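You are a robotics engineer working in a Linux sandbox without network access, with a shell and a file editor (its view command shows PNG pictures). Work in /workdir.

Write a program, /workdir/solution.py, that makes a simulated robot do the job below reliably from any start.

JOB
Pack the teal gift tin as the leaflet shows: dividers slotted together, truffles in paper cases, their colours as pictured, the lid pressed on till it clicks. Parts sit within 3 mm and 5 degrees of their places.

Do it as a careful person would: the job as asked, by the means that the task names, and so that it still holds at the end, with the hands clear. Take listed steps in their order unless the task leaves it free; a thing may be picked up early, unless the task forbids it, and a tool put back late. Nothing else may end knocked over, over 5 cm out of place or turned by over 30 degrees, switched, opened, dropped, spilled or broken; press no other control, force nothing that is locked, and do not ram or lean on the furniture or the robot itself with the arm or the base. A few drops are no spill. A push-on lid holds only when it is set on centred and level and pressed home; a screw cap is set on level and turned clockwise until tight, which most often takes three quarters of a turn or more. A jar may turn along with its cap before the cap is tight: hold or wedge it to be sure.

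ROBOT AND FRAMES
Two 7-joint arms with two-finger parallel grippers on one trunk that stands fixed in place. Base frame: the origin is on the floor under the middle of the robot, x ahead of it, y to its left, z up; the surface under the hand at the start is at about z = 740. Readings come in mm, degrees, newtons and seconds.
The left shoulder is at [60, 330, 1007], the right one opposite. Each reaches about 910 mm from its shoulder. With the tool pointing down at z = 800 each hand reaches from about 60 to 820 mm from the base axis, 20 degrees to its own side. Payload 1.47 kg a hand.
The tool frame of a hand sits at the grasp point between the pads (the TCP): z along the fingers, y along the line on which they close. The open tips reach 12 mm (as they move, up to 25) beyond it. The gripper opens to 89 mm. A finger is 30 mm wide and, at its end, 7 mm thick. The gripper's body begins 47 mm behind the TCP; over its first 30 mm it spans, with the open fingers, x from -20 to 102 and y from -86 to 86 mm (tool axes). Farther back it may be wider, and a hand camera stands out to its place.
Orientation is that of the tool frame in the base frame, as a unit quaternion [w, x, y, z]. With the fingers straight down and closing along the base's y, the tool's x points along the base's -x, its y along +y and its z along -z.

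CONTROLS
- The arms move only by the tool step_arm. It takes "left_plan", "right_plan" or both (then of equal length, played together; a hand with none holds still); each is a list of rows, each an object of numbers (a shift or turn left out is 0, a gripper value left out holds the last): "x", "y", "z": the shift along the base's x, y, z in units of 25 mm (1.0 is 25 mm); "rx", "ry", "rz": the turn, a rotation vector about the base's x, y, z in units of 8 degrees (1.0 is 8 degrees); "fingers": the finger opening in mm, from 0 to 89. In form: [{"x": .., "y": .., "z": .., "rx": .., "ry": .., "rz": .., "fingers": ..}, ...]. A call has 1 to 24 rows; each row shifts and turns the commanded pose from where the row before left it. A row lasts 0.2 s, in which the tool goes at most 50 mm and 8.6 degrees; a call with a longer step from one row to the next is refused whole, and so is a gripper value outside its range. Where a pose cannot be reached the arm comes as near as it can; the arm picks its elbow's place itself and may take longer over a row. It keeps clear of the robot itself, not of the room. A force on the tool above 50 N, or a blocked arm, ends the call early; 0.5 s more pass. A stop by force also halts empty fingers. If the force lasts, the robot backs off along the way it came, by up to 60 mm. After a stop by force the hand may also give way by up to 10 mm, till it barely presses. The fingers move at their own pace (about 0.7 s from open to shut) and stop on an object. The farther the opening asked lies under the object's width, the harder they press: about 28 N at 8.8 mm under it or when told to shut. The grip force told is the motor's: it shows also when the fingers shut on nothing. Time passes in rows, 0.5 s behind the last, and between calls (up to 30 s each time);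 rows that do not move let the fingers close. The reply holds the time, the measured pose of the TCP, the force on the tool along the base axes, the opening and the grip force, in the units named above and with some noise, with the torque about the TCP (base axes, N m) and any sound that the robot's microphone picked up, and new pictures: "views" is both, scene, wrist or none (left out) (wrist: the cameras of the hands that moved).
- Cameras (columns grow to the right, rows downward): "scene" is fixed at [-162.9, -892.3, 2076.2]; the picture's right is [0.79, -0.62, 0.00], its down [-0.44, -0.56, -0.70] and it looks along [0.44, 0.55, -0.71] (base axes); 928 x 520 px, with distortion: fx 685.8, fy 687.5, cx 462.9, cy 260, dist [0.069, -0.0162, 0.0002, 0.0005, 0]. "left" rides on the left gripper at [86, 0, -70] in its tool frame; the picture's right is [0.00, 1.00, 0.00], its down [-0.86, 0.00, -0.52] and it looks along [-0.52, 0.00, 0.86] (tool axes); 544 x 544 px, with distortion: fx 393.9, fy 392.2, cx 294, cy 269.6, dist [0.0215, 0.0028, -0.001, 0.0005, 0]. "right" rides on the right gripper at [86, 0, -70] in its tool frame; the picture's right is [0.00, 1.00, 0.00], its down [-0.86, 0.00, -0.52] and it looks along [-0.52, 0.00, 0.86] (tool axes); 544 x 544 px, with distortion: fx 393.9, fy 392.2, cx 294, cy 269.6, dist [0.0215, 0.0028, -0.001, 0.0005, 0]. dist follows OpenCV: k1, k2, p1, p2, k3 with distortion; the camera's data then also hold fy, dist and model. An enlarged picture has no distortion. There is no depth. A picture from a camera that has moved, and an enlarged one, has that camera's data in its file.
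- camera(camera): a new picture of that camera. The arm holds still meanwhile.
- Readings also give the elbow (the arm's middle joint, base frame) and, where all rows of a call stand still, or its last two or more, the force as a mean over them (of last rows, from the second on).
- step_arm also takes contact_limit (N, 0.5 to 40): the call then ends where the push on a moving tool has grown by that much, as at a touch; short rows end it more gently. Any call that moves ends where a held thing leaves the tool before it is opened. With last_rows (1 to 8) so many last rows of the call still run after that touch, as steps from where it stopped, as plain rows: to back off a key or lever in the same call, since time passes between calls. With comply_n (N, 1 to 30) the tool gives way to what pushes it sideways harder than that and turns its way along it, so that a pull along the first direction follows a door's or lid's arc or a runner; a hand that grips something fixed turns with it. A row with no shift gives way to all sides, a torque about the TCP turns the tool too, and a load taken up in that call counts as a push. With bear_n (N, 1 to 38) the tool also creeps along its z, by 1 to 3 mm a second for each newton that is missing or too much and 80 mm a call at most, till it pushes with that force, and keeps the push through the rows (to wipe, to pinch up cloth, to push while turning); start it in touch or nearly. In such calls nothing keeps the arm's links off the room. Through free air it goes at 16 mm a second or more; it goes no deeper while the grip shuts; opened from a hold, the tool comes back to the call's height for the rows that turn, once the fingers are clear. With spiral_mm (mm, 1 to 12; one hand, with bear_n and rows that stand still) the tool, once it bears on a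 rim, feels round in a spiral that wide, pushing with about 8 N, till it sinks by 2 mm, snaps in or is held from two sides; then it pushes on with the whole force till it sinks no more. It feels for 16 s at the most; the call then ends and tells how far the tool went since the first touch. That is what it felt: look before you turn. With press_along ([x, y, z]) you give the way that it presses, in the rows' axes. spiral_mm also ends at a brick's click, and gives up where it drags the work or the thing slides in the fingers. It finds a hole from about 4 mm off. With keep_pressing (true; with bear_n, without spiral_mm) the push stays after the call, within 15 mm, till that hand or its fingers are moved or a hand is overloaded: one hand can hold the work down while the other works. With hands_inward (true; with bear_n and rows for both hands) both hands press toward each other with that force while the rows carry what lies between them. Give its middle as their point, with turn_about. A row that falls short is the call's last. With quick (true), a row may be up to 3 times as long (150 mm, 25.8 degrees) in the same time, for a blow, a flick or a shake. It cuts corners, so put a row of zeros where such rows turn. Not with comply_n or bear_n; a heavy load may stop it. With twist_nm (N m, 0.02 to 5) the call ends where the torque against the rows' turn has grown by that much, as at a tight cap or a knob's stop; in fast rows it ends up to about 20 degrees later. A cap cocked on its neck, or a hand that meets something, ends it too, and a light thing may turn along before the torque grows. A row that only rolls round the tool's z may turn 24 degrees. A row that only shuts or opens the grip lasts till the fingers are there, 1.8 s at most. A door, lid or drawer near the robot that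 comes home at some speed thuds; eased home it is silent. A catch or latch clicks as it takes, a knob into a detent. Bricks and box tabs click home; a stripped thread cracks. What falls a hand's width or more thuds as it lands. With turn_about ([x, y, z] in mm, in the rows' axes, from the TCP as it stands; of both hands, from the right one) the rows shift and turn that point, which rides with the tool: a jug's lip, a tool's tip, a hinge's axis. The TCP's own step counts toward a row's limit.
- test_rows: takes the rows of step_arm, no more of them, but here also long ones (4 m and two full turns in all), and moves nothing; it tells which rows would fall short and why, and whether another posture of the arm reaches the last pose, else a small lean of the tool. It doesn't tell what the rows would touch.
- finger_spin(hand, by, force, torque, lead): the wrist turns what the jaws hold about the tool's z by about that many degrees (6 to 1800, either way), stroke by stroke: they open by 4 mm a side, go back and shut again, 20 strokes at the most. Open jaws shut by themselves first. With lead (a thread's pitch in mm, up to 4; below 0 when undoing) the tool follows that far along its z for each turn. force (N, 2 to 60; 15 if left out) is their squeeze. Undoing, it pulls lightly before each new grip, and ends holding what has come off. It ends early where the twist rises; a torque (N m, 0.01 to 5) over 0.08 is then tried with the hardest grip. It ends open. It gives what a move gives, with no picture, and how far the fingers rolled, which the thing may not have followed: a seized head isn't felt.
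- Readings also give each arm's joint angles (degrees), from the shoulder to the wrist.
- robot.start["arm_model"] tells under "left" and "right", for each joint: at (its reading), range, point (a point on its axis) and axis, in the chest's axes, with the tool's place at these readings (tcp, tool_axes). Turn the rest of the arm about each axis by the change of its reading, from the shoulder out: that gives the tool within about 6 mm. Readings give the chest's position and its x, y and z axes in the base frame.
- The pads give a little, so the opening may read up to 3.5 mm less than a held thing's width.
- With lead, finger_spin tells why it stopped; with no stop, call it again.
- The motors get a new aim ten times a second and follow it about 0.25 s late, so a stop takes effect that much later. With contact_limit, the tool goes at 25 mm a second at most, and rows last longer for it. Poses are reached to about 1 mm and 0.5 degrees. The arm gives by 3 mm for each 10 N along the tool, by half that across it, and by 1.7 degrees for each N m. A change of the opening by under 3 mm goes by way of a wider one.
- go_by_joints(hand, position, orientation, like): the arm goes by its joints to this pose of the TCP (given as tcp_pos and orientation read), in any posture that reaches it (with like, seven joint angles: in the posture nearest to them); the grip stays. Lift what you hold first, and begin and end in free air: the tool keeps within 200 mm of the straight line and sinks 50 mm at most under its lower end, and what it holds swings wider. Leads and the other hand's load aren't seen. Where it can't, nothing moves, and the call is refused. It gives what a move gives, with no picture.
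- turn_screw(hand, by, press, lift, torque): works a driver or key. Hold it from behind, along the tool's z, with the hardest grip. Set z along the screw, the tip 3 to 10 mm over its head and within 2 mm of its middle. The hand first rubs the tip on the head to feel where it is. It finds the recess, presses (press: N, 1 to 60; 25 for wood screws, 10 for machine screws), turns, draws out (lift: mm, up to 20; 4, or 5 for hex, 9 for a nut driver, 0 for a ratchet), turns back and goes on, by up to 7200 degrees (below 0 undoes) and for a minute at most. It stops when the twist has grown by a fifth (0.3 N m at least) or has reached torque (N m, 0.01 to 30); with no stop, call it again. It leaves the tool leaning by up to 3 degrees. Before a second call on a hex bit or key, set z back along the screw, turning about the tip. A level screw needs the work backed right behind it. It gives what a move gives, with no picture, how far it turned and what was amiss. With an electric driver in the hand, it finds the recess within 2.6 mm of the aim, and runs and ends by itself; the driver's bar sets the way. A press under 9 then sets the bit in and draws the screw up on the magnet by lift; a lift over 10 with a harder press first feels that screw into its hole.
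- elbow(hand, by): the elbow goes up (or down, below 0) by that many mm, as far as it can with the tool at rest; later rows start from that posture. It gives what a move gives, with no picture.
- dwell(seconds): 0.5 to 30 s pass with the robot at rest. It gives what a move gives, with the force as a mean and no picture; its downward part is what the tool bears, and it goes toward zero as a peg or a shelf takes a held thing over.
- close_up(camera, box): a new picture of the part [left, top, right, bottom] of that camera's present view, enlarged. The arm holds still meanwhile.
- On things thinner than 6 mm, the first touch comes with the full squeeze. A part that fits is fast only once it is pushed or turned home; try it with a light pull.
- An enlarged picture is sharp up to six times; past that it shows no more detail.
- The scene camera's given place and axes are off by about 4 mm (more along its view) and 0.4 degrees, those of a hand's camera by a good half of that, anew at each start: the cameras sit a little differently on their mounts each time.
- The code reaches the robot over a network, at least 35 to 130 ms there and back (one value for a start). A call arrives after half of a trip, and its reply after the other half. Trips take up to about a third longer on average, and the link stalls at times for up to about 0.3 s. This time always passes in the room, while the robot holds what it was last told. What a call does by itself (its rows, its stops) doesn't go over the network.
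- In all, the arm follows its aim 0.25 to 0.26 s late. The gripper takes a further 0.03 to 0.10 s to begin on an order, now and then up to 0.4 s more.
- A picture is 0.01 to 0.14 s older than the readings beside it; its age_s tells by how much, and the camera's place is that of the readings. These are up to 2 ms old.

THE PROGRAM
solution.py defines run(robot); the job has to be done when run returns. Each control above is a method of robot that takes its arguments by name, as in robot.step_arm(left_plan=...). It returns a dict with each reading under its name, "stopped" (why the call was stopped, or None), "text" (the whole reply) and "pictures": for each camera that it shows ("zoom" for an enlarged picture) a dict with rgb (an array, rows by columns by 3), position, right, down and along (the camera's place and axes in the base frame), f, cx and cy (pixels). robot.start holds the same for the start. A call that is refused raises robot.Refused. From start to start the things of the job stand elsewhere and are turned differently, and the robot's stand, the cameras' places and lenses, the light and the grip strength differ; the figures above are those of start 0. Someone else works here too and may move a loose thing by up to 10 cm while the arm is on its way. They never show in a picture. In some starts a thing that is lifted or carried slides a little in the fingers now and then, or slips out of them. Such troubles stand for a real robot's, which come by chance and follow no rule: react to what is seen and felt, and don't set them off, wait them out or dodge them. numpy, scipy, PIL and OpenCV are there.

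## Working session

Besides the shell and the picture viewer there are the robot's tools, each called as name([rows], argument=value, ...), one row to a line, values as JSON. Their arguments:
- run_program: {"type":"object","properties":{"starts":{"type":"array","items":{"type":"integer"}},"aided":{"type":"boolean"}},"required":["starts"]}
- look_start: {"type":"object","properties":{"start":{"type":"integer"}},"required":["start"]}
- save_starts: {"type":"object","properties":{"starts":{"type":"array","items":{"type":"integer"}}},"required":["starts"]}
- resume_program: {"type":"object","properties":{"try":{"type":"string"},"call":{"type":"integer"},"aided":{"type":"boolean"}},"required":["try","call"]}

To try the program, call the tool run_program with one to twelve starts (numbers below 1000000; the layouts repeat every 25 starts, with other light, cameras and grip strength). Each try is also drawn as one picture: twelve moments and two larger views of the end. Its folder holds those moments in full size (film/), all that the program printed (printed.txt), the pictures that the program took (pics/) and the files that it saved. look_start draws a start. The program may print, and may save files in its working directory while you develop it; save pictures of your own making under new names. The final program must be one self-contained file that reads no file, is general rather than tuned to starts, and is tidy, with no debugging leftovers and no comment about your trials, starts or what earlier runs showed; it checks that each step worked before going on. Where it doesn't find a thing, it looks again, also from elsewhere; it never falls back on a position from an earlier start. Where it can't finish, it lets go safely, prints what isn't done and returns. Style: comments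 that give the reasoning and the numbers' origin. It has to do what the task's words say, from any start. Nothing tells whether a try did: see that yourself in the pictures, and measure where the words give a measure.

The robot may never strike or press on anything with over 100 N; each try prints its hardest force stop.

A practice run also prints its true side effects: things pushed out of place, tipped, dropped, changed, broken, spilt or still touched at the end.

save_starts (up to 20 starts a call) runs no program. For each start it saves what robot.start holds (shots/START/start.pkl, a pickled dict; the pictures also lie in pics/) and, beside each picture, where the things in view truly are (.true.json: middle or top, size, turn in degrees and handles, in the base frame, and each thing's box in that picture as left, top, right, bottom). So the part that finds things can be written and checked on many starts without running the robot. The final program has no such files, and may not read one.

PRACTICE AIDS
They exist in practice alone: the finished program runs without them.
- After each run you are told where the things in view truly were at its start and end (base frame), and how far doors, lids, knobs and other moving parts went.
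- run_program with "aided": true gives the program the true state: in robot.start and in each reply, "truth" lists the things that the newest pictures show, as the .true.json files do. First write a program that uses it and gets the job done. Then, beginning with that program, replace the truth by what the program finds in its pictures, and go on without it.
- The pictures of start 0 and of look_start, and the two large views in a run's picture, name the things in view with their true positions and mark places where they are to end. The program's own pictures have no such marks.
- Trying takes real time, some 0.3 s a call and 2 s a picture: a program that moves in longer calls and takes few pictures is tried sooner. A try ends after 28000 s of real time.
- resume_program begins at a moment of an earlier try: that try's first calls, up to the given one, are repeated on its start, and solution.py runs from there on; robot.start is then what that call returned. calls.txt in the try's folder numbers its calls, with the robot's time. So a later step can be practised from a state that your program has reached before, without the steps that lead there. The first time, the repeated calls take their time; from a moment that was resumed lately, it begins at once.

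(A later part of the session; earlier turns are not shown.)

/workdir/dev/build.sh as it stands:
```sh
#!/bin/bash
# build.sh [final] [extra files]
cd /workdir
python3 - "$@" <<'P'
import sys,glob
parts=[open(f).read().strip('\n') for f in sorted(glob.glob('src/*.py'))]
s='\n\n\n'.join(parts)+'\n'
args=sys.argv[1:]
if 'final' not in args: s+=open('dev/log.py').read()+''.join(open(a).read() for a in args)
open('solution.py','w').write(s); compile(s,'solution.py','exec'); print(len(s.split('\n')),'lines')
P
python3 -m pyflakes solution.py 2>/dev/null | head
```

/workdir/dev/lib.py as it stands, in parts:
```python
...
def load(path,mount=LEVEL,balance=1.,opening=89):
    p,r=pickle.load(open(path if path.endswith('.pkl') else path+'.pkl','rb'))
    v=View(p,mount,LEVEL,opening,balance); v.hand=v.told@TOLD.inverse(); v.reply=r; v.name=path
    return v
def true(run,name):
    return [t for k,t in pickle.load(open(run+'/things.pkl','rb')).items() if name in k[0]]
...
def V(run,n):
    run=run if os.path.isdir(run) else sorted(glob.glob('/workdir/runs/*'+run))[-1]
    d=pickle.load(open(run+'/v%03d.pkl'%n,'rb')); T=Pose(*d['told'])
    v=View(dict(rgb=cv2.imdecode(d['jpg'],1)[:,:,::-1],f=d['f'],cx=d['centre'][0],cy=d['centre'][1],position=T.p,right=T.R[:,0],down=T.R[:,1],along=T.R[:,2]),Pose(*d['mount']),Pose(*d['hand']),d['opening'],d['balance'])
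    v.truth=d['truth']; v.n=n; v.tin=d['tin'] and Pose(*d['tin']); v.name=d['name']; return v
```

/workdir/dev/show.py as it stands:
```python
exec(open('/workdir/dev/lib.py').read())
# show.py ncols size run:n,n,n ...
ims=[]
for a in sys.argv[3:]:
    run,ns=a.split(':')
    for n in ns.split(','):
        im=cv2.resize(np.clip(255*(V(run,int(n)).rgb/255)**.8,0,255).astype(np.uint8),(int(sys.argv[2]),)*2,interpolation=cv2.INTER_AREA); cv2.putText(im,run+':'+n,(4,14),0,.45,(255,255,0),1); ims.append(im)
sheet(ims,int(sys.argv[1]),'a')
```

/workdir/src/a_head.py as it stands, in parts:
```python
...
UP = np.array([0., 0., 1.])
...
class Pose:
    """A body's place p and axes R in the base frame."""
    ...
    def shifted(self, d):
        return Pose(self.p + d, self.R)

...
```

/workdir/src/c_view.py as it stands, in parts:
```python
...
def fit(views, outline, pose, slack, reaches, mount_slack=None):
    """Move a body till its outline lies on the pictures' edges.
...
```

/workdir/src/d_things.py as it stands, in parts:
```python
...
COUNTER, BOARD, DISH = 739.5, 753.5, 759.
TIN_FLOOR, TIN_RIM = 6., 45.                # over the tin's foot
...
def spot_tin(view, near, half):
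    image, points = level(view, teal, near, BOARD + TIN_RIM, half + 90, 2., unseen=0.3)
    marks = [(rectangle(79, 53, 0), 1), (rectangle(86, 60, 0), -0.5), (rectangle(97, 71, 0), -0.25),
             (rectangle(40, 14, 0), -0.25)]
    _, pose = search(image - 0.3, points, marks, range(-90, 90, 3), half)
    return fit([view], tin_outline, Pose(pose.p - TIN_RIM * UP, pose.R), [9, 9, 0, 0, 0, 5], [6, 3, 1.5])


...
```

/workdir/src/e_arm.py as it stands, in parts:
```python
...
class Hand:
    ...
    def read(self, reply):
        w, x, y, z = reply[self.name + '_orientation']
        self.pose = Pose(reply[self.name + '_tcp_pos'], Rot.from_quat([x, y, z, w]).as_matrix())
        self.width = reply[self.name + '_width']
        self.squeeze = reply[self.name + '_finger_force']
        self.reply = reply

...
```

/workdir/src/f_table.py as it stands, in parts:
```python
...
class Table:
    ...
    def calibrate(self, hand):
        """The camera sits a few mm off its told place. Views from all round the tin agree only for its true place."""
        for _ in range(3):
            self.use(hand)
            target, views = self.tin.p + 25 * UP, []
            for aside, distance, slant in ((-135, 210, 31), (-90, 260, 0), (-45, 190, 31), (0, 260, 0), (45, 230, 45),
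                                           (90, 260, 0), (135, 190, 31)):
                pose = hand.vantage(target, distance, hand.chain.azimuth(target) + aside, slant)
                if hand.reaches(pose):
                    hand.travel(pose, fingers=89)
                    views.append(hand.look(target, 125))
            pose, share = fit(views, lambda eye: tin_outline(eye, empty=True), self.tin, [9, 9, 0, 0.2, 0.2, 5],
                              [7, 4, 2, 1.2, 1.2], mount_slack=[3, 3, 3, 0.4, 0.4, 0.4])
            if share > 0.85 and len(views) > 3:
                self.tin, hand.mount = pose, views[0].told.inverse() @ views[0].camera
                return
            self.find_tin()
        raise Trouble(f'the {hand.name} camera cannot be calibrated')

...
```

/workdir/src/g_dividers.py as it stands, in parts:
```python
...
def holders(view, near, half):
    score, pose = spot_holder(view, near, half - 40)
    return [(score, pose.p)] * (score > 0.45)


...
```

View /workdir/v/a.png

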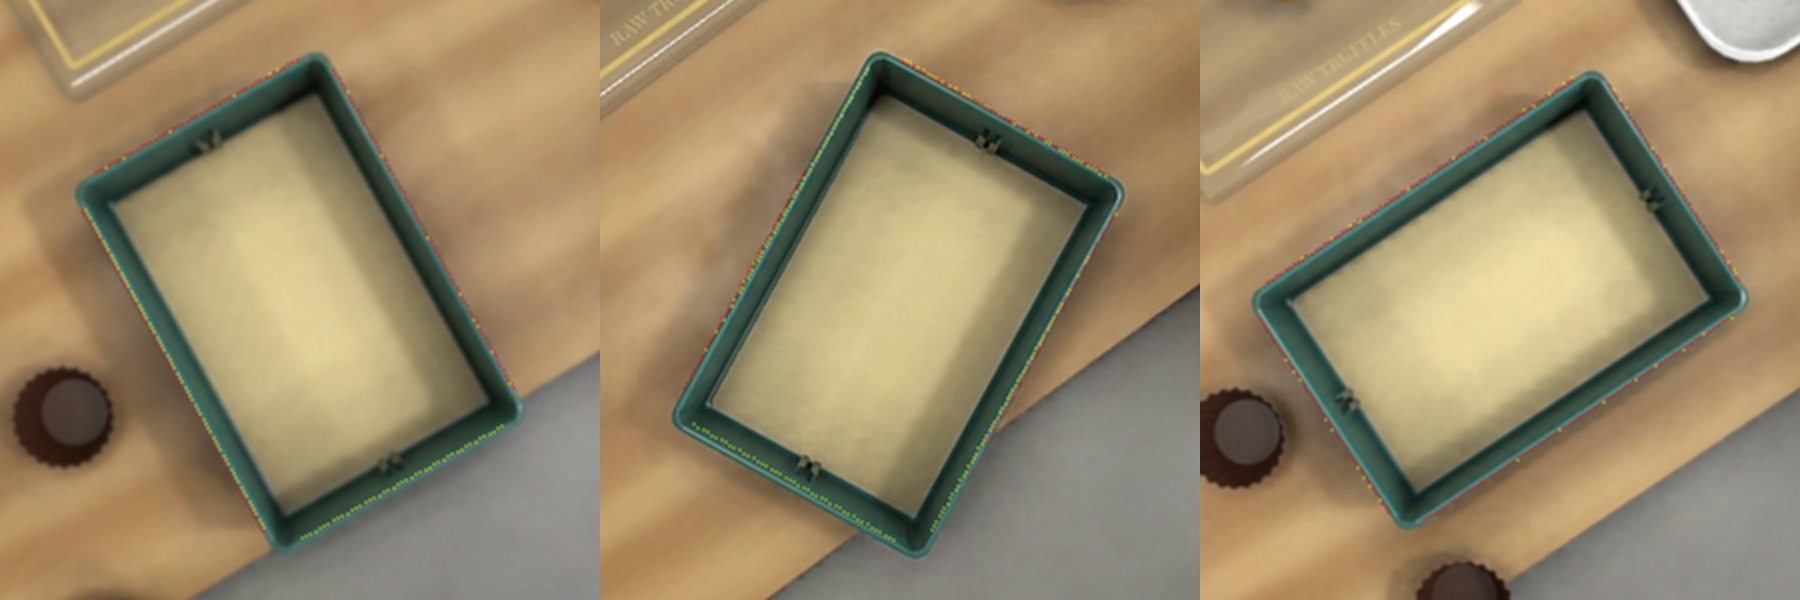

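```bash
cd /workdir && cat > dev/t_x.py <<'E'
exec(open('/workdir/dev/lib.py').read())
import json
for s in range(25):
    T=json.load(open(glob.glob('shots/%d/pics/*scene*.true.json'%s)[0])); T=T['things'] if isinstance(T,dict) else T
    d={}
    for t in T: d.setdefault(t['name'],set()).add(tuple(int(x) for x in t.get('size',[0])))
    print(s,{k[:9]:sorted(v)[:2] for k,v in d.items() if any(w in k for w in ('tin','divider','lid'))})
for run,n in (('011_start13',6),('011_start4',6),('011_start9',6),('011_start2',6)):
    v=V(run,n); 
    pose,share=spot_tin(v,v.tin.p,110)
    p2,s2=fit([v],tin_outline,pose,[9,9,9,0,0,5],[6,3,1.5]); print(run,p2.p,s2)
E
python3 dev/t_x.py
```

```text
0 {'gift tin': [(162, 110, 45)], 'long divi': [(155, 2, 26)], 'short div': [(103, 2, 26)]}
1 {'gift tin': [(162, 110, 45)], 'long divi': [(155, 2, 26)], 'short div': [(103, 2, 26)]}
2 {'gift tin': [(162, 110, 45)], 'long divi': [(155, 2, 26)], 'short div': [(103, 2, 26)]}
3 {'gift tin': [(162, 110, 45)], 'long divi': [(155, 2, 26)], 'short div': [(103, 2, 26)]}
4 {'gift tin': [(162, 110, 45)], 'long divi': [(155, 2, 26)], 'short div': [(103, 2, 26)]}
5 {'gift tin': [(162, 110, 45)], 'long divi': [(155, 2, 26)], 'short div': [(103, 2, 26)]}
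6 {'gift tin': [(162, 110, 45)], 'long divi': [(155, 2, 26)], 'short div': [(103, 2, 26)]}
7 {'gift tin': [(162, 110, 45)], 'long divi': [(155, 2, 26)], 'short div': [(103, 2, 26)]}
8 {'gift tin': [(162, 110, 45)], 'long divi': [(155, 2, 26)], 'short div': [(103, 2, 26)]}
9 {'gift tin': [(162, 110, 45)], 'long divi': [(155, 2, 26)], 'short div': [(103, 2, 26)]}
10 {'gift tin': [(162, 110, 45)], 'long divi': [(155, 2, 26)], 'short div': [(103, 2, 26)]}
11 {'gift tin': [(162, 110, 45)], 'long divi': [(155, 2, 26)], 'short div': [(103, 2, 26)]}
12 {'gift tin': [(162, 110, 45)], 'long divi': [(155, 2, 26)], 'short div': [(103, 2, 26)]}
13 {'gift tin': [(162, 110, 45)], 'long divi': [(155, 2, 26)], 'short div': [(103, 2, 26)]}
14 {'gift tin': [(162, 110, 45)], 'long divi': [(155, 2, 26)], 'short div': [(103, 2, 26)]}
15 {'gift tin': [(162, 110, 45)], 'long divi': [(155, 2, 26)], 'short div': [(103, 2, 26)]}
16 {'gift tin': [(162, 110, 45)], 'long divi': [(155, 2, 26)], 'short div': [(103, 2, 26)]}
17 {'gift tin': [(162, 110, 45)], 'long divi': [(155, 2, 26)], 'short div': [(103, 2, 26)], 'clear lid': [(167, 115, 34)]}
18 {'gift tin': [(162, 110, 45)], 'long divi': [(155, 2, 26)], 'short div': [(103, 2, 26)]}
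19 {'gift tin': [(162, 110, 45)], 'long divi': [(155, 2, 26)], 'short div': [(103, 2, 26)]}
20 {'gift tin': [(162, 110, 45)], 'long divi': [(155, 2, 26)], 'short div': [(103, 2, 26)]}
21 {'gift tin': [(162, 110, 45)], 'long divi': [(155, 2, 26)], 'short div': [(103, 2, 26)]}
22 {'gift tin': [(162, 110, 45)], 'long divi': [(155, 2, 26)], 'short div': [(103, 2, 26)]}
23 {'gift tin': [(162, 110, 45)], 'long divi': [(155, 2, 26)], 'short div': [(103, 2, 26)]}
24 {'gift tin': [(162, 110, 45)], 'long divi': [(155, 2, 26)], 'short div': [(103, 2, 26)]}
011_start13 [517.85  52.98 757.8 ] 1.0
011_start4 [502.89   8.74 760.41] 1.0
011_start9 [540.42  11.15 753.21] 1.0
011_start2 [502.26  36.64 755.83] 0.9956896551724138
```

```bash
cd /workdir && python3 - <<'E'
import re
def sub(f,a,b):
    s=open(f).read(); assert s.count(a)==1,(f,a,s.count(a)); open(f,'w').write(s.replace(a,b))
sub('src/d_things.py',"""    return fit([view], tin_outline, Pose(pose.p - TIN_RIM * UP, pose.R), [9, 9, 0, 0, 0, 5], [6, 3, 1.5])
""","""    # Till it is calibrated a camera may be 7 mm off along its view, so the height is left free in the fit.
    pose, share = fit([view], tin_outline, Pose(pose.p - TIN_RIM * UP, pose.R), [9, 9, 7, 0, 0, 5], [6, 3, 1.5])
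    return pose.shifted((BOARD - pose.p[2]) * UP), share
""")
sub('src/f_table.py',"mount_slack=[3, 3, 3, 0.4, 0.4, 0.4]","mount_slack=[4, 4, 7, 0.5, 0.5, 0.5]")
sub('src/g_dividers.py',"    return [(score, pose.p)] * (score > 0.45)","    return [(score, pose.p)] if score > 0.45 else []")
E
cat > dev/sub.py <<'E'
def sub(f,a,b):
    f='/workdir/src/'+[x for x in __import__('os').listdir('/workdir/src') if x.startswith(f)][0] if len(f)==1 else f
    s=open(f).read(); assert s.count(a)==1,(f,a[:60],s.count(a)); open(f,'w').write(s.replace(a,b))
E
dev/build.sh
```

```text
1566 lines
```

run_program(starts=[9,13,4,2], aided=true)

```text
start 9: the program ran to its end; ended at 325 s after 209 calls; force stops 0; side effects: none; picture: runs/012_start9/film.png
truly, at the start (base frame, mm): gift tin middle [539.0, 10.0, 776.0], turned -90.0 degrees; long divider middle [745.0, 225.0, 771.0], turned -90.0 degrees; short divider middle [673.0, 225.0, 771.0], turned -90.0 degrees; short divider middle [709.0, 225.0, 771.0], turned -90.0 degrees; paper case middle [552.0, 133.0, 763.0], turned -169.0 degrees; dark truffle middle [664.0, -167.0, 774.0], turned -90.0 degrees; paper case middle [440.0, 94.0, 763.0], turned -71.0 degrees; coconut truffle middle [604.0, -167.0, 774.0], turned -40.0 degrees; paper case middle [533.0, 252.0, 763.0], turned -62.0 degrees; pistachio truffle middle [664.0, -283.0, 774.0], turned 10.0 degrees; paper case middle [454.0, 319.0, 763.0], turned -116.0 degrees; pistachio truffle middle [604.0, -225.0, 774.0], turned 60.0 degrees; paper case middle [453.0, 190.0, 763.0], turned -32.0 degrees; coconut truffle middle [604.0, -283.0, 774.0], turned 110.0 degrees; paper case middle [637.0, 360.0, 763.0], turned -4.0 degrees; dark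 truffle middle [664.0, -225.0, 774.0], turned 160.0 degrees
truly, at the end (base frame, mm): gift tin middle [539.0, 10.0, 776.0], turned -90.0 degrees; long divider middle [540.0, 10.0, 773.0], turned -90.0 degrees; short divider middle [540.0, 36.0, 773.0], turned 0.0 degrees; short divider middle [539.0, -16.0, 773.0], turned 1.0 degrees; paper case middle [552.0, 133.0, 763.0], turned -169.0 degrees; paper case middle [440.0, 94.0, 763.0], turned -71.0 degrees; paper case middle [564.0, 54.0, 777.0], turned -38.0 degrees; pistachio truffle middle [664.0, -283.0, 774.0], turned 10.0 degrees; paper case middle [454.0, 319.0, 763.0], turned -116.0 degrees; paper case middle [453.0, 190.0, 763.0], turned -32.0 degrees; paper case middle [637.0, 360.0, 763.0], turned -4.0 degrees; dark truffle middle [664.0, -225.0, 774.0], turned 160.0 degrees; clear lid middle [699.0, 10.0, 771.0], turned -90.0 degrees; shallow dish middle [634.0, -225.0, 764.0], turned -90.0 degrees
paper case 1: the case slipped off; trying again
paper case 1: a case lies tipped in its cell; trying again
paper case 1: a case lies tipped in its cell; trying again
paper case 1: a case lies tipped in its cell; trying again
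paper case 1: a case lies tipped in its cell; trying again
paper case 1: a case lies tipped in its cell; trying again
paper case 1: a case lies tipped in its cell; trying again
paper case 1: a case lies tipped in its cell; trying again
paper case 1: a case lies tipped in its cell; trying again
Stopped: paper case 1 did not work out. Not done: paper case 1, paper case 2, paper case 3, paper case 4, paper case 5, paper case 6, truffle 1 (pistachio), truffle 2 (coconut), truffle 3 (dark), truffle 4 (dark), truffle 5 (coconut), truffle 6 (pistachio), the lid
t=325 calls=209 pics=52

start 13: the program ran to its end; ended at 661 s after 442 calls; force stops 0; side effects: none; picture: runs/012_start13/film.png
truly, at the start (base frame, mm): gift tin middle [519.0, 53.0, 776.0], turned -2.0 degrees; long divider middle [745.0, 225.0, 771.0], turned -90.0 degrees; short divider middle [673.0, 225.0, 771.0], turned -90.0 degrees; short divider middle [709.0, 225.0, 771.0], turned -90.0 degrees; paper case middle [529.0, 160.0, 763.0], turned -90.0 degrees; dark truffle middle [664.0, -167.0, 774.0], turned -90.0 degrees; paper case middle [596.0, 365.0, 763.0], turned 42.0 degrees; coconut truffle middle [604.0, -167.0, 774.0], turned -40.0 degrees; paper case middle [436.0, 191.0, 763.0], turned -129.0 degrees; pistachio truffle middle [664.0, -283.0, 774.0], turned 10.0 degrees; paper case middle [690.0, 321.0, 763.0], turned 113.0 degrees; pistachio truffle middle [604.0, -225.0, 774.0], turned 60.0 degrees; paper case middle [547.0, 227.0, 763.0], turned 59.0 degrees; coconut truffle middle [604.0, -283.0, 774.0], turned 110.0 degrees; paper case middle [456.0, 356.0, 763.0], turned -78.0 degrees; dark truffle middle [664.0, -225.0, 774.0], turned 160.0 degrees
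truly, at the end (base frame, mm): gift tin middle [519.0, 53.0, 776.0], turned -2.0 degrees; long divider middle [520.0, 52.0, 773.0], turned -2.0 degrees; short divider middle [545.0, 51.0, 773.0], turned -93.0 degrees; short divider middle [493.0, 53.0, 773.0], turned -92.0 degrees; paper case middle [486.0, 93.0, 804.0], turned -69.0 degrees; dark truffle middle [664.0, -167.0, 774.0], turned -90.0 degrees; paper case middle [466.0, 40.0, 797.0], turned -1.0 degrees; coconut truffle middle [604.0, -167.0, 774.0], turned -40.0 degrees; paper case middle [525.0, 80.0, 769.0], turned -113.0 degrees; pistachio truffle middle [664.0, -283.0, 774.0], turned 10.0 degrees; paper case middle [528.0, 76.0, 784.0], turned 117.0 degrees; pistachio truffle middle [604.0, -225.0, 774.0], turned 60.0 degrees; paper case middle [463.0, 24.0, 776.0], turned 120.0 degrees; coconut truffle middle [604.0, -283.0, 774.0], turned 110.0 degrees; paper case middle [505.0, 80.0, 800.0], turned -100.0 degrees; dark truffle middle [664.0, -225.0, 774.0], turned 160.0 degrees
the second short divider: no divider is to be seen; trying again
paper case 1: the case slipped off; trying again
paper case 1: the case slipped off; trying again
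paper case 1: the case slipped off; trying again
paper case 1: the case slipped off; trying again
paper case 1: the case slipped off; trying again
paper case 1: the case slipped off; trying again
paper case 1: the case slipped off; trying again
paper case 1: a case lies tipped in its cell; trying again
paper case 1: a case lies tipped in its cell; trying again
Stopped: paper case 1 did not work out. Not done: paper case 1, paper case 2, paper case 3, paper case 4, paper case 5, paper case 6, truffle 1 (pistachio), truffle 2 (coconut), truffle 3 (dark), truffle 4 (dark), truffle 5 (coconut), truffle 6 (pistachio), the lid
t=660 calls=442 pics=113

start 4: the program ran to its end; ended at 393 s after 273 calls; force stops 0; side effects: none; picture: runs/012_start4/film.png
truly, at the start (base frame, mm): gift tin middle [503.0, 9.0, 776.0], turned -65.0 degrees; long divider middle [745.0, 225.0, 771.0], turned -90.0 degrees; short divider middle [673.0, 225.0, 771.0], turned -90.0 degrees; short divider middle [709.0, 225.0, 771.0], turned -90.0 degrees; paper case middle [568.0, 152.0, 763.0], turned 164.0 degrees; dark truffle middle [664.0, -167.0, 774.0], turned -90.0 degrees; paper case middle [601.0, 254.0, 763.0], turned -159.0 degrees; coconut truffle middle [604.0, -167.0, 774.0], turned -40.0 degrees; paper case middle [529.0, 326.0, 763.0], turned -27.0 degrees; pistachio truffle middle [664.0, -283.0, 774.0], turned 10.0 degrees; paper case middle [684.0, 358.0, 763.0], turned 89.0 degrees; pistachio truffle middle [604.0, -225.0, 774.0], turned 60.0 degrees; paper case middle [616.0, 387.0, 763.0], turned 125.0 degrees; coconut truffle middle [604.0, -283.0, 774.0], turned 110.0 degrees; paper case middle [455.0, 239.0, 763.0], turned -39.0 degrees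; dark truffle middle [664.0, -225.0, 774.0], turned 160.0 degrees
truly, at the end (base frame, mm): gift tin middle [501.0, 7.0, 776.0], turned -66.0 degrees; long divider middle [502.0, 6.0, 773.0], turned -66.0 degrees; short divider middle [491.0, 30.0, 773.0], turned 24.0 degrees; short divider middle [512.0, -17.0, 773.0], turned 23.0 degrees; paper case middle [523.0, 11.0, 769.0], turned 80.0 degrees; dark truffle middle [664.0, -167.0, 774.0], turned -90.0 degrees; paper case middle [601.0, 254.0, 763.0], turned -159.0 degrees; coconut truffle middle [604.0, -167.0, 774.0], turned -40.0 degrees; paper case middle [529.0, 326.0, 763.0], turned -27.0 degrees; pistachio truffle middle [664.0, -283.0, 774.0], turned 10.0 degrees; paper case middle [497.0, 61.0, 777.0], turned 91.0 degrees; pistachio truffle middle [604.0, -225.0, 774.0], turned 60.0 degrees; paper case middle [616.0, 387.0, 763.0], turned 125.0 degrees; coconut truffle middle [604.0, -283.0, 774.0], turned 110.0 degrees; paper case middle [455.0, 239.0, 763.0], turned -39.0 degrees; dark truffle middle [664.0, -225.0, 774.0], turned 160.0 degrees
paper case 1: the case slipped off; trying again
paper case 1: the case slipped off; trying again
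paper case 1: a case lies tipped in its cell; trying again
paper case 1: a case lies tipped in its cell; trying again
paper case 1: a case lies tipped in its cell; trying again
paper case 1: a case lies tipped in its cell; trying again
paper case 1: a case lies tipped in its cell; trying again
paper case 1: a case lies tipped in its cell; trying again
paper case 1: a case lies tipped in its cell; trying again
Stopped: paper case 1 did not work out. Not done: paper case 1, paper case 2, paper case 3, paper case 4, paper case 5, paper case 6, truffle 1 (pistachio), truffle 2 (coconut), truffle 3 (dark), truffle 4 (dark), truffle 5 (coconut), truffle 6 (pistachio), the lid
t=393 calls=273 pics=57

start 2: the program ran to its end; ended at 422 s after 275 calls; force stops 0; side effects: none; picture: runs/012_start2/film.png
truly, at the start (base frame, mm): gift tin middle [503.0, 33.0, 775.0], turned 89.0 degrees; long divider middle [795.0, 325.0, 771.0], turned -90.0 degrees; short divider middle [723.0, 325.0, 771.0], turned -90.0 degrees; short divider middle [759.0, 325.0, 771.0], turned -90.0 degrees; paper case middle [630.0, 459.0, 763.0], turned 75.0 degrees; dark truffle middle [714.0, -67.0, 774.0], turned -90.0 degrees; paper case middle [542.0, 286.0, 763.0], turned 56.0 degrees; coconut truffle middle [654.0, -67.0, 774.0], turned -40.0 degrees; paper case middle [565.0, 185.0, 763.0], turned -84.0 degrees; pistachio truffle middle [714.0, -183.0, 774.0], turned 10.0 degrees; paper case middle [681.0, 236.0, 763.0], turned 81.0 degrees; pistachio truffle middle [654.0, -125.0, 774.0], turned 60.0 degrees; paper case middle [701.0, 431.0, 763.0], turned -46.0 degrees; coconut truffle middle [654.0, -183.0, 774.0], turned 110.0 degrees; paper case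 middle [501.0, 185.0, 763.0], turned 42.0 degrees; dark truffle middle [714.0, -125.0, 774.0], turned 160.0 degrees
truly, at the end (base frame, mm): gift tin middle [519.0, 33.0, 776.0], turned 89.0 degrees; long divider middle [519.0, 32.0, 773.0], turned -91.0 degrees; short divider middle [520.0, 59.0, 773.0], turned -1.0 degrees; short divider middle [518.0, 7.0, 773.0], turned -1.0 degrees; paper case middle [630.0, 459.0, 763.0], turned 75.0 degrees; dark truffle middle [714.0, -67.0, 774.0], turned -90.0 degrees; paper case middle [546.0, 85.0, 770.0], turned 56.0 degrees; coconut truffle middle [654.0, -67.0, 774.0], turned -40.0 degrees; paper case middle [565.0, 185.0, 763.0], turned -84.0 degrees; pistachio truffle middle [714.0, -183.0, 774.0], turned 10.0 degrees; paper case middle [681.0, 236.0, 763.0], turned 81.0 degrees; pistachio truffle middle [654.0, -125.0, 774.0], turned 60.0 degrees; paper case middle [701.0, 431.0, 763.0], turned -46.0 degrees; coconut truffle middle [654.0, -183.0, 774.0], turned 110.0 degrees; paper case middle [501.0, 185.0, 763.0], turned 42.0 degrees; dark truffle middle [714.0, -125.0, 774.0], turned 160.0 degrees
paper case 1: the case slipped off; trying again
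paper case 1: a case lies tipped in its cell; trying again
paper case 1: a case lies tipped in its cell; trying again
paper case 1: a case lies tipped in its cell; trying again
paper case 1: a case lies tipped in its cell; trying again
paper case 1: a case lies tipped in its cell; trying again
paper case 1: a case lies tipped in its cell; trying again
paper case 1: a case lies tipped in its cell; trying again
Stopped: paper case 1 did not work out. Not done: paper case 1, paper case 2, paper case 3, paper case 4, paper case 5, paper case 6, truffle 1 (pistachio), truffle 2 (coconut), truffle 3 (dark), truffle 4 (dark), truffle 5 (coconut), truffle 6 (pistachio), the lid
t=422 calls=275 pics=67
```

```bash
cd /workdir && head -120 runs/012_start13/log.txt | cut -c1-210
```

```text
   7.8 c2    > find_tin 
   7.8 c2     > survey 
  25.4 c15    = survey -> None None v5
  31.4 c17   = find_tin -> None <517.7,52.8,753.5 y-1.8 t0.0> v6
  31.4 c17   > calibrate  right
  69.1 c33   = calibrate -> None [ 0.   -0.54 -0.58] [-0.12  0.07 -0.09] <518.0,52.5,753.5 y-1.6 t0.1> eye  TRUE tin [519.0, 53.0, 776.0] y-2.0 (est-true [-1.  -0.5]);
  69.1 c33   > calibrate  left
  97.7 c48   = calibrate -> None [-1.3   0.12  4.44] [0.05 0.25 0.22] <518.4,52.9,753.5 y-2.0 t0.1> eye  TRUE tin [519.0, 53.0, 776.0] y-2.0 (est-true [-0.6 -0.1]);
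 102.9 c50   = inspect  -> v021 TRUE tin [519.0, 53.0, 776.0] y-2.0 (est-true [-0.6  0. ]);
 102.9 c50   = spot_standing v021 (<522.6,49.3,772.5 y2.8 t0.0> 0.01) TRUE gift tin [519.0, 53.0, 776.0] y-2.0 t0
 102.9 c50   = done the long divider v021 -> False None
 102.9 c50   > take the long divider
 108.2 c52    = spot_standing v022 (<744.1,224.9,771.0 y-90.2 t0.0> 0.94) TRUE long divider [745.0, 225.0, 771.0] y-90.0 t0
 117.0 c55    = approach left <744.1,224.9,799.3 y-90.2 t0.0> 13.00 -> -0.36 err [-0.9  0.6]
 118.1 c56    = grip left 0 -> 1.50 23.9N
 120.5 c58   = take -> left 
 120.5 c58   > insert the long divider left
 123.5 c60    = follow_tin  left -> (True v023) <518.3,53.0,753.5 y-1.9 t0.1> TRUE long divider [519.0, 53.0, 839.0] y-2.0 t0
 123.5 c60    > watch the long divider left <0.0,0.0,28.3 y0.0 t0.0>
 127.4 c62     = spot_held v024 (<518.1,52.7,838.4 y-2.2 t0.4> 0.69) TRUE long divider [519.0, 53.0, 839.0] y-2.0 t0
 132.2 c63    = watch -> <-0.2,-0.0,28.3 y0.0 t0.6> 
 140.4 c72    = approach left <518.9,52.9,841.8 y-1.9 t0.7> 0.00 -> -0.83 err [-0.  -0.1]
 150.3 c79    = approach left <518.9,52.9,800.8 y-1.9 t0.7> 27.00 -> 0.47 err [ 0.4 -0.2]
 151.6 c80    = grip left 10 -> 10.00 0.1N
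 156.0 c84   = inspect  -> v025 TRUE tin [519.0, 53.0, 776.0] y-2.0 (est-true [-0.2 -0.4]); l[ 1  0 20] y0 t0
 156.0 c84   = spot_standing v025 (<523.0,52.4,772.5 y-1.8 t0.0> 0.80) TRUE long divider [520.0, 53.0, 773.0] y-2.0 t0
 156.0 c84   = done the long divider v025 -> False skew 0.0 flush False
 156.0 c84   > press the long divider left
 159.8 c86    = follow_tin  left -> (True v026) <518.8,53.4,753.5 y-1.8 t0.1> TRUE gift tin [519.0, 53.0, 776.0] y-2.0 t0
 172.4 c95   = inspect  -> v027 TRUE tin [519.0, 53.0, 776.0] y-2.0 (est-true [-0.4 -0.1]); l[ 1  0 20] y0 t0
 172.4 c95   = spot_standing v027 (<522.8,52.7,772.5 y-1.9 t0.0> 0.81) TRUE long divider [520.0, 53.0, 773.0] y-2.0 t0
 172.4 c95   = done the long divider v027 -> True skew -0.0 flush True
 174.2 c97   = inspect  -> v028 TRUE tin [519.0, 53.0, 776.0] y-2.0 (est-true [-0.5 -0.3]); l[ 1  0 20] y0 t0
 174.2 c97   = spot_standing v028 (<548.0,55.5,772.5 y86.2 t0.0> 0.04) TRUE long divider [520.0, 53.0, 773.0] y-2.0 t0
 174.2 c97   = done the first short divider v028 -> False None
 174.2 c97   > take the first short divider
 177.0 c99    = spot_standing v029 (<704.6,224.5,771.0 y-90.5 t0.0> 0.56) TRUE short divider [707.0, 225.0, 771.0] y-90.0 t6
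 177.0 c99    > survey 
 197.8 c113   = survey -> None <518.5,52.7,753.5 y-1.9 t0.1> v34
 203.2 c115   = spot_standing v035 (<704.6,224.8,771.0 y-90.5 t0.0> 0.56) TRUE short divider [707.0, 225.0, 771.0] y-90.0 t6
 203.2 c115   > survey 
 223.5 c130   = survey -> None <518.5,52.7,753.5 y-1.9 t0.1> v40
 230.6 c133   = spot_standing v041 (<668.7,225.8,771.0 y-90.5 t0.0> 0.77) TRUE short divider [671.0, 225.0, 771.0] y-90.0 t6
 239.9 c137   = approach left <668.9,249.8,799.3 y-90.5 t0.0> 13.00 -> 0.44 err [0.5 0.3]
 240.9 c138   = grip left 0 -> 1.30 23.0N
 243.2 c140  = take -> left 
 243.2 c140  > insert the first short divider left
 245.2 c142   = follow_tin  left -> (True v042) <518.8,53.3,753.5 y-1.9 t0.1> TRUE short divider [546.0, 51.0, 839.0] y-92.0 t0
 245.2 c142   > watch the first short divider left <24.0,0.0,28.3 y0.0 t0.0>
 250.3 c144    = spot_held v043 (<546.0,50.8,839.8 y-91.9 t0.7> 0.52) TRUE short divider [546.0, 52.0, 839.0] y-92.0 t0
 255.7 c145   = watch -> <25.0,0.0,28.4 y0.0 t0.9> 
 260.5 c150   = approach left <545.7,76.9,842.3 y-91.9 t0.9> 0.00 -> 0.29 err [ 0.3 -1.5]
 265.4 c153   = approach left <545.7,76.9,801.3 y-91.9 t0.9> 27.00 -> 1.89 err [-1.  -1.1]
 266.7 c154   = grip left 10 -> 10.40 0.0N
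 271.9 c158  = inspect  -> v044 TRUE tin [519.0, 53.0, 776.0] y-2.0 (est-true [-0.6 -0.7]); l[ 0 -1 20] y0 t0 s[25 -1 20] y0 t0
 271.9 c158  = spot_standing v044 (<543.8,55.1,772.5 y88.1 t0.0> 0.90) TRUE short divider [544.0, 51.0, 773.0] y-92.0 t0
 271.9 c158  = done the first short divider v044 -> False skew 0.2 flush False
 271.9 c158  > press the first short divider left
 274.9 c160   = follow_tin  left -> (True v045) <518.5,52.6,753.5 y-1.9 t0.1> TRUE short divider [544.0, 51.0, 773.0] y-92.0 t0
 286.8 c169  = inspect  -> v046 TRUE tin [519.0, 53.0, 776.0] y-2.0 (est-true [-0.4 -0.5]); l[ 0 -1 20] y0 t0 s[25 -1 20] y0 t1
 286.8 c169  = spot_standing v046 (<544.3,55.3,772.5 y88.2 t0.0> 0.89) TRUE short divider [544.0, 51.0, 773.0] y-92.0 t1
 286.8 c169  = done the first short divider v046 -> True skew 0.2 flush True
 288.3 c171  = inspect  -> v047 TRUE tin [519.0, 53.0, 776.0] y-2.0 (est-true [-0.4 -0.5]); l[ 0 -1 20] y0 t0 s[25 -1 20] y0 t1
 288.3 c171  = spot_standing v047 (<496.2,57.1,772.5 y84.5 t0.0> 0.01) TRUE long divider [519.0, 52.0, 773.0] y-2.0 t0
 288.3 c171  = done the second short divider v047 -> False None
 288.3 c171  > take the second short divider
 291.8 c174   = spot_standing v048 (<704.5,224.5,771.0 y-90.2 t0.0> 0.66) TRUE short divider [705.0, 225.0, 771.0] y-90.0 t0
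 291.8 c174   > survey 
 311.6 c189   = survey -> None <518.6,52.5,753.5 y-2.0 t0.1> v53
 316.4 c191   = spot_standing v054 (<704.7,224.5,771.0 y-90.2 t0.0> 0.64) TRUE short divider [705.0, 225.0, 771.0] y-90.0 t0
 316.4 c191   > survey 
 336.9 c205   = survey -> None <518.6,52.5,753.5 y-2.0 t0.1> v59
 343.0 c208   = spot_standing v060 (<704.6,224.2,771.0 y-90.2 t0.0> 0.63) TRUE short divider [705.0, 225.0, 771.0] y-90.0 t0
 343.0 c208  ! take Trouble('no divider is to be seen')
 345.5 c210  = inspect  -> v061 TRUE tin [519.0, 53.0, 776.0] y-2.0 (est-true [-0.5 -0.8]); l[ 0 -1 20] y0 t0 s[25 -1 20] y0 t1
 345.5 c210  = spot_standing v061 (<495.3,56.9,772.5 y87.9 t0.0> 0.01) TRUE long divider [519.0, 52.0, 773.0] y-2.0 t0
 345.5 c210  = done the second short divider v061 -> False None
 345.5 c210  > take the second short divider
 345.5 c210   > survey 
 365.9 c225   = survey -> None <518.5,52.2,753.5 y-2.0 t0.1> v66
 372.7 c228   = spot_standing v067 (<704.6,224.3,771.0 y-90.3 t0.0> 0.96) TRUE short divider [705.0, 225.0, 771.0] y-90.0 t0
 382.9 c233   = approach left <704.7,248.3,799.3 y-90.3 t0.0> 13.00 -> 1.24 err [ 0.2 -0. ]
 383.9 c234   = grip left 0 -> 1.60 22.6N
 386.2 c236  = take -> left 
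 386.2 c236  > insert the second short divider left
 389.3 c239   = follow_tin  left -> (True v068) <518.5,52.4,753.5 y-2.1 t0.1> TRUE short divider [494.0, 55.0, 839.0] y-92.0 t0
 389.3 c239   > watch the second short divider left <24.0,0.0,28.3 y0.0 t0.0>
 396.9 c242    = spot_held v069 (<494.3,54.6,837.4 y-91.8 t1.4> 0.59) TRUE short divider [494.0, 55.0, 839.0] y-92.0 t0
 404.7 c244   = watch -> <23.3,0.0,31.1 y-0.0 t1.1> 
 412.9 c253   = approach left <493.5,77.2,844.2 y-92.1 t1.1> 0.00 -> -0.29 err [0.5 0.1]
 420.2 c259   = approach left <493.5,77.2,803.2 y-92.1 t1.1> 27.00 -> -0.59 err [0.6 0.1]
 421.5 c260   = grip left 10 -> 10.20 0.0N
 426.5 c264  = inspect  -> v070 TRUE tin [519.0, 53.0, 776.0] y-2.0 (est-true [-0.6 -0.5]); l[ 0 -1 20] y0 t0 s[25 -1 20] y0 t1 s[-26   0  19] y0 t0
 426.5 c264  = spot_standing v070 (<492.9,57.1,772.5 y87.8 t0.0> 0.75) TRUE short divider [493.0, 54.0, 773.0] y-92.0 t0
 426.5 c264  = done the second short divider v070 -> False skew -0.2 flush False
 426.5 c264  > press the second short divider left
 429.3 c266   = follow_tin  left -> (True v071) <518.4,52.6,753.5 y-1.9 t0.1> TRUE short divider [493.0, 54.0, 773.0] y-92.0 t0
 441.0 c275  = inspect  -> v072 TRUE tin [519.0, 53.0, 776.0] y-2.0 (est-true [-0.5 -0.6]); l[ 1 -1 20] y0 t0 s[26 -1 20] y0 t4 s[-26  -1  19] y0 t1
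 441.0 c275  = spot_standing v072 (<493.1,57.0,772.5 y88.0 t0.0> 0.80) TRUE short divider [493.0, 53.0, 773.0] y-92.0 t1
 441.0 c275  = done the second short divider v072 -> True skew -0.0 flush True
 442.4 c277  = inspect  -> v073 TRUE tin [519.0, 53.0, 776.0] y-2.0 (est-true [-0.5 -0.6]); l[ 1 -1 20] y0 t0 s[26 -1 20] y0 t4 s[-26  -1  19] y0 t1
 442.4 c277  = done paper case 1 v073 -> False None
 442.4 c277  > take paper case 1
 445.5 c279   = fit_case (v074) (<514.4,160.4,760.6 y-0.5 t54.7> 0.93) TRUE paper case [529.0, 160.0, 763.0] y-90.0 t0
 448.2 c281   = fit_case (v074 v075) (<528.3,159.8,753.5 y-0.0 t0.0> 0.78) TRUE paper case [529.0, 160.0, 763.0] y-90.0 t0
 460.8 c290   = approach left <528.3,159.8,790.8 y-2.0 t0.0> 9.00 -> -0.36 err [ 0.2 -0.7]
 461.8 c291   = grip left 19 -> 18.60 0.0N
 464.1 c293  = take -> left 
 464.1 c293  > put paper case 1 left
 466.2 c296   = follow_tin  left -> (True v076) <518.5,52.3,753.5 y-1.9 t0.1> TRUE short divider [493.0, 53.0, 773.0] y-92.0 t1
 466.2 c296  ! put Trouble('the case slipped off')
 468.8 c298  = inspect  -> v077 TRUE tin [519.0, 53.0, 776.0] y-2.0 (est-true [-0.7 -0.7]); l[ 1 -1 20] y0 t0 s[26 -1 20] y0 t4 s[-26  -1  19] y0 t1
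 468.8 c298  = done paper case 1 v077 -> False None
 468.8 c298  > take paper case 1
 471.3 c300   = fit_case (v078) (<435.4,190.7,753.5 y-0.0 t0.0> 0.96) TRUE paper case [436.0, 191.0, 763.0] y-129.0 t0
 482.1 c309   = approach left <435.4,190.7,790.8 y-2.0 t0.0> 9.00 -> -1.06 err [-0.8  0.2]
 483.1 c310   = grip left 19 -> 19.80 0.1N
 485.4 c312  = take -> left 
 485.4 c312  > put paper case 1 left
 487.5 c315   = follow_tin  left -> (True v079) <518.2,52.4,753.5 y-1.9 t0.1> TRUE paper case [468.0, 81.0, 832.0] y-129.0 t5
```

```bash
cd /workdir && rm -f v/a.png && python3 dev/show.py 4 450 012_start13:29,48,67,74,76,79,43,72
```

```text
(no output)
```

View /workdir/v/a.png

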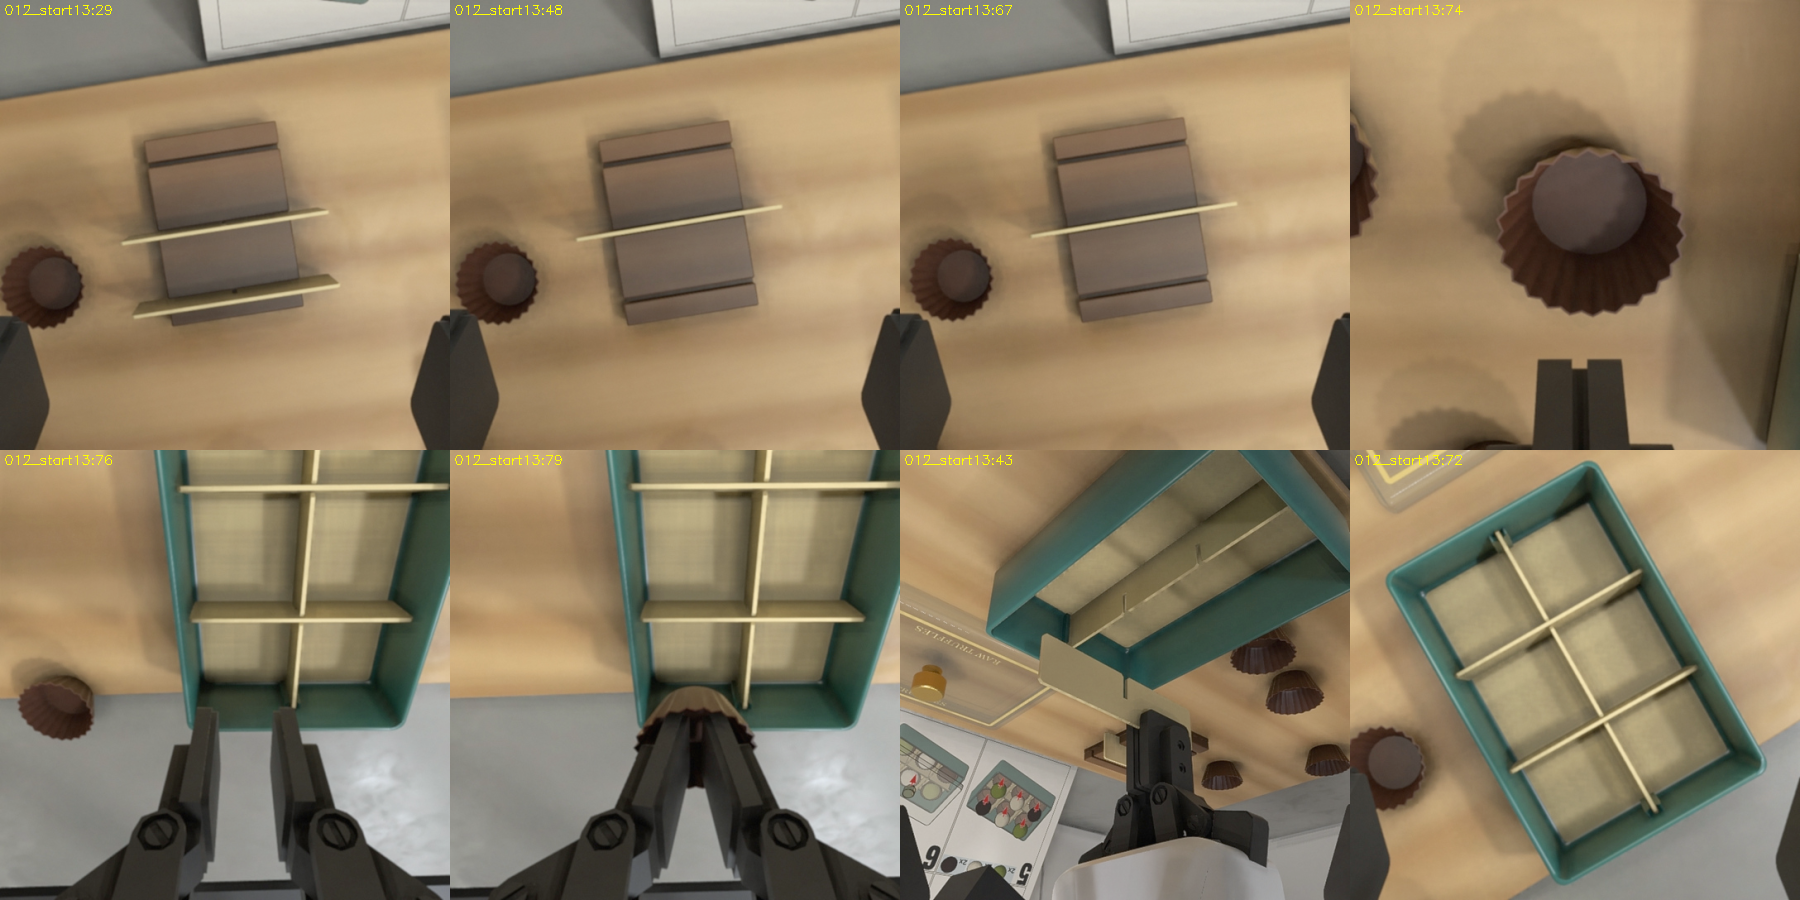

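```bash
cd /workdir && for r in 13 9 4 2; do echo == $r; grep -A9 "take paper" runs/012_start$r/log.txt | grep -E "fit_case|approach|grip|follow|\*" | cut -c1-170 | head -24; done; python3 - <<'E'
exec(open('/workdir/dev/lib.py').read())
for n in (74,76,77):
    print(n,[(t['centre'],t['tilt']) for t in V('012_start13',n).truth if 'case' in t['name']])
E
```

```text
== 13
 445.5 c279   = fit_case (v074) (<514.4,160.4,760.6 y-0.5 t54.7> 0.93) TRUE paper case [529.0, 160.0, 763.0] y-90.0 t0
 448.2 c281   = fit_case (v074 v075) (<528.3,159.8,753.5 y-0.0 t0.0> 0.78) TRUE paper case [529.0, 160.0, 763.0] y-90.0 t0
 460.8 c290   = approach left <528.3,159.8,790.8 y-2.0 t0.0> 9.00 -> -0.36 err [ 0.2 -0.7]
 461.8 c291   = grip left 19 -> 18.60 0.0N
 466.2 c296   = follow_tin  left -> (True v076) <518.5,52.3,753.5 y-1.9 t0.1> TRUE short divider [493.0, 53.0, 773.0] y-92.0 t1
 471.3 c300   = fit_case (v078) (<435.4,190.7,753.5 y-0.0 t0.0> 0.96) TRUE paper case [436.0, 191.0, 763.0] y-129.0 t0
 482.1 c309   = approach left <435.4,190.7,790.8 y-2.0 t0.0> 9.00 -> -1.06 err [-0.8  0.2]
 483.1 c310   = grip left 19 -> 19.80 0.1N
 487.5 c315   = follow_tin  left -> (True v079) <518.2,52.4,753.5 y-1.9 t0.1> TRUE paper case [468.0, 81.0, 832.0] y-129.0 t5
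 492.5 c319   = fit_case (v081) (<546.7,227.2,753.5 y0.0 t0.0> 0.84) TRUE paper case [547.0, 227.0, 763.0] y59.0 t0
 498.9 c323   = approach left <546.7,227.2,790.8 y-2.0 t0.0> 9.00 -> -0.66 err [0.3 0.1]
 499.9 c324   = grip left 19 -> 19.60 0.0N
 503.9 c328   = follow_tin  left -> (True v082) <518.3,52.4,753.5 y-1.9 t0.1> TRUE paper case [468.0, 81.0, 832.0] y59.0 t1
 509.1 c332   = fit_case (v084) (<689.3,321.3,753.5 y0.0 t0.0> 0.84) TRUE paper case [690.0, 321.0, 763.0] y113.0 t0
 515.6 c336   = approach left <689.3,321.3,790.8 y-2.0 t0.0> 9.00 -> -0.06 err [-0.1 -0. ]
 516.7 c337   = grip left 19 -> 19.80 0.2N
 522.4 c342   = follow_tin  left -> (True v085) <518.3,52.3,753.5 y-1.9 t0.1> TRUE paper case [467.0, 80.0, 830.0] y114.0 t1
 528.3 c347   = fit_case (v087) (<455.3,356.0,753.5 y-0.0 t0.0> 1.00) TRUE paper case [456.0, 356.0, 763.0] y-78.0 t0
 538.0 c355   = approach left <455.3,356.0,790.8 y-2.0 t0.0> 9.00 -> 0.14 err [-0.  -0.2]
 539.0 c356   = grip left 19 -> 19.30 0.2N
 543.4 c360   = follow_tin  left -> (True v088) <518.2,52.0,753.5 y-1.8 t0.1> TRUE paper case [466.0, 80.0, 834.0] y-79.0 t1
 550.3 c365   = fit_case (v090) (<595.5,364.9,753.5 y-0.0 t0.0> 0.97) TRUE paper case [596.0, 365.0, 763.0] y42.0 t0
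 561.7 c374   = approach left <595.5,364.9,790.8 y-2.0 t0.0> 9.00 -> 0.74 err [-0.1  0.7]
 562.9 c375   = grip left 19 -> 19.40 0.0N
== 9
 295.3 c177   = fit_case (v043) (<533.0,253.1,753.5 y0.0 t0.0> 0.96) TRUE paper case [533.0, 252.0, 763.0] y-62.0 t0
 305.4 c186   = approach left <533.0,253.1,790.8 y-0.1 t0.0> 9.00 -> -0.16 err [ 0.3 -0.7]
 306.4 c187   = grip left 19 -> 19.70 0.2N
 310.2 c191   = follow_tin  left -> (True v044) <539.2,10.3,753.5 y-90.1 t0.0> TRUE paper case [566.0, 62.0, 832.0] y-61.0 t0
 312.7 c193  = fit_case (v045) (<574.5,59.5,768.7 y-179.9 t30.8> 0.66) TRUE paper case [564.0, 54.0, 777.0] y-38.0 t72
== 4
 333.9 c224   = fit_case (v045) (<567.7,152.2,753.5 y-0.0 t0.0> 0.82) TRUE paper case [568.0, 152.0, 763.0] y164.0 t0
 344.3 c233   = approach left <567.7,152.2,790.8 y24.0 t0.0> 9.00 -> 0.04 err [ 0.3 -0.3]
 345.5 c234   = grip left 19 -> 19.30 0.0N
 351.4 c239   = follow_tin  left -> (True v046) <501.6,6.3,753.5 y-66.0 t0.1> TRUE paper case [504.0, 65.0, 831.0] y74.0 t1
 358.1 c244   = fit_case (v048) (<669.8,352.5,759.7 y3.6 t57.6> 0.94) TRUE paper case [684.0, 358.0, 763.0] y89.0 t0
 360.8 c246   = fit_case (v048 v049) (<683.8,357.9,753.5 y0.0 t0.0> 0.78) TRUE paper case [684.0, 358.0, 763.0] y89.0 t0
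 370.0 c251   = approach left <683.8,357.9,790.8 y24.0 t0.0> 9.00 -> -1.46 err [ 0.2 -1.4]
 371.2 c252   = grip left 19 -> 19.80 0.0N
 378.6 c257   = follow_tin  left -> (True v050) <501.9,5.8,753.5 y-66.1 t0.1> TRUE paper case [503.0, 64.0, 833.0] y-3.0 t1
== 2
 373.5 c229   = fit_case (v057) (<542.2,286.8,753.5 y0.0 t0.0> 0.97) TRUE paper case [542.0, 286.0, 763.0] y56.0 t0
 379.0 c232   = approach left <542.2,286.8,790.8 y-1.1 t0.0> 9.00 -> -0.46 err [-0.6 -0. ]
 380.2 c233   = grip left 19 -> 19.60 0.1N
 384.1 c237   = follow_tin  left -> (True v058) <518.3,32.9,753.5 y-91.3 t0.0> TRUE paper case [544.0, 84.0, 832.0] y55.0 t0
 386.5 c239  = fit_case (v059) (<548.2,95.8,768.8 y-89.2 t29.9> 0.79) TRUE paper case [547.0, 88.0, 770.0] y54.0 t0
74 [([529.0, 160.0, 763.0], 0), ([596.0, 365.0, 763.0], 0), ([436.0, 191.0, 763.0], 0), ([690.0, 321.0, 763.0], 0), ([547.0, 227.0, 763.0], 0), ([456.0, 356.0, 763.0], 0)]
76 [([614.0, 183.0, 763.0], 0), ([596.0, 365.0, 763.0], 0), ([436.0, 191.0, 763.0], 0), ([690.0, 321.0, 763.0], 0), ([547.0, 227.0, 763.0], 0), ([456.0, 356.0, 763.0], 0)]
77 [([614.0, 183.0, 763.0], 0), ([596.0, 365.0, 763.0], 0), ([436.0, 191.0, 763.0], 0), ([690.0, 321.0, 763.0], 0), ([547.0, 227.0, 763.0], 0), ([456.0, 356.0, 763.0], 0)]
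```

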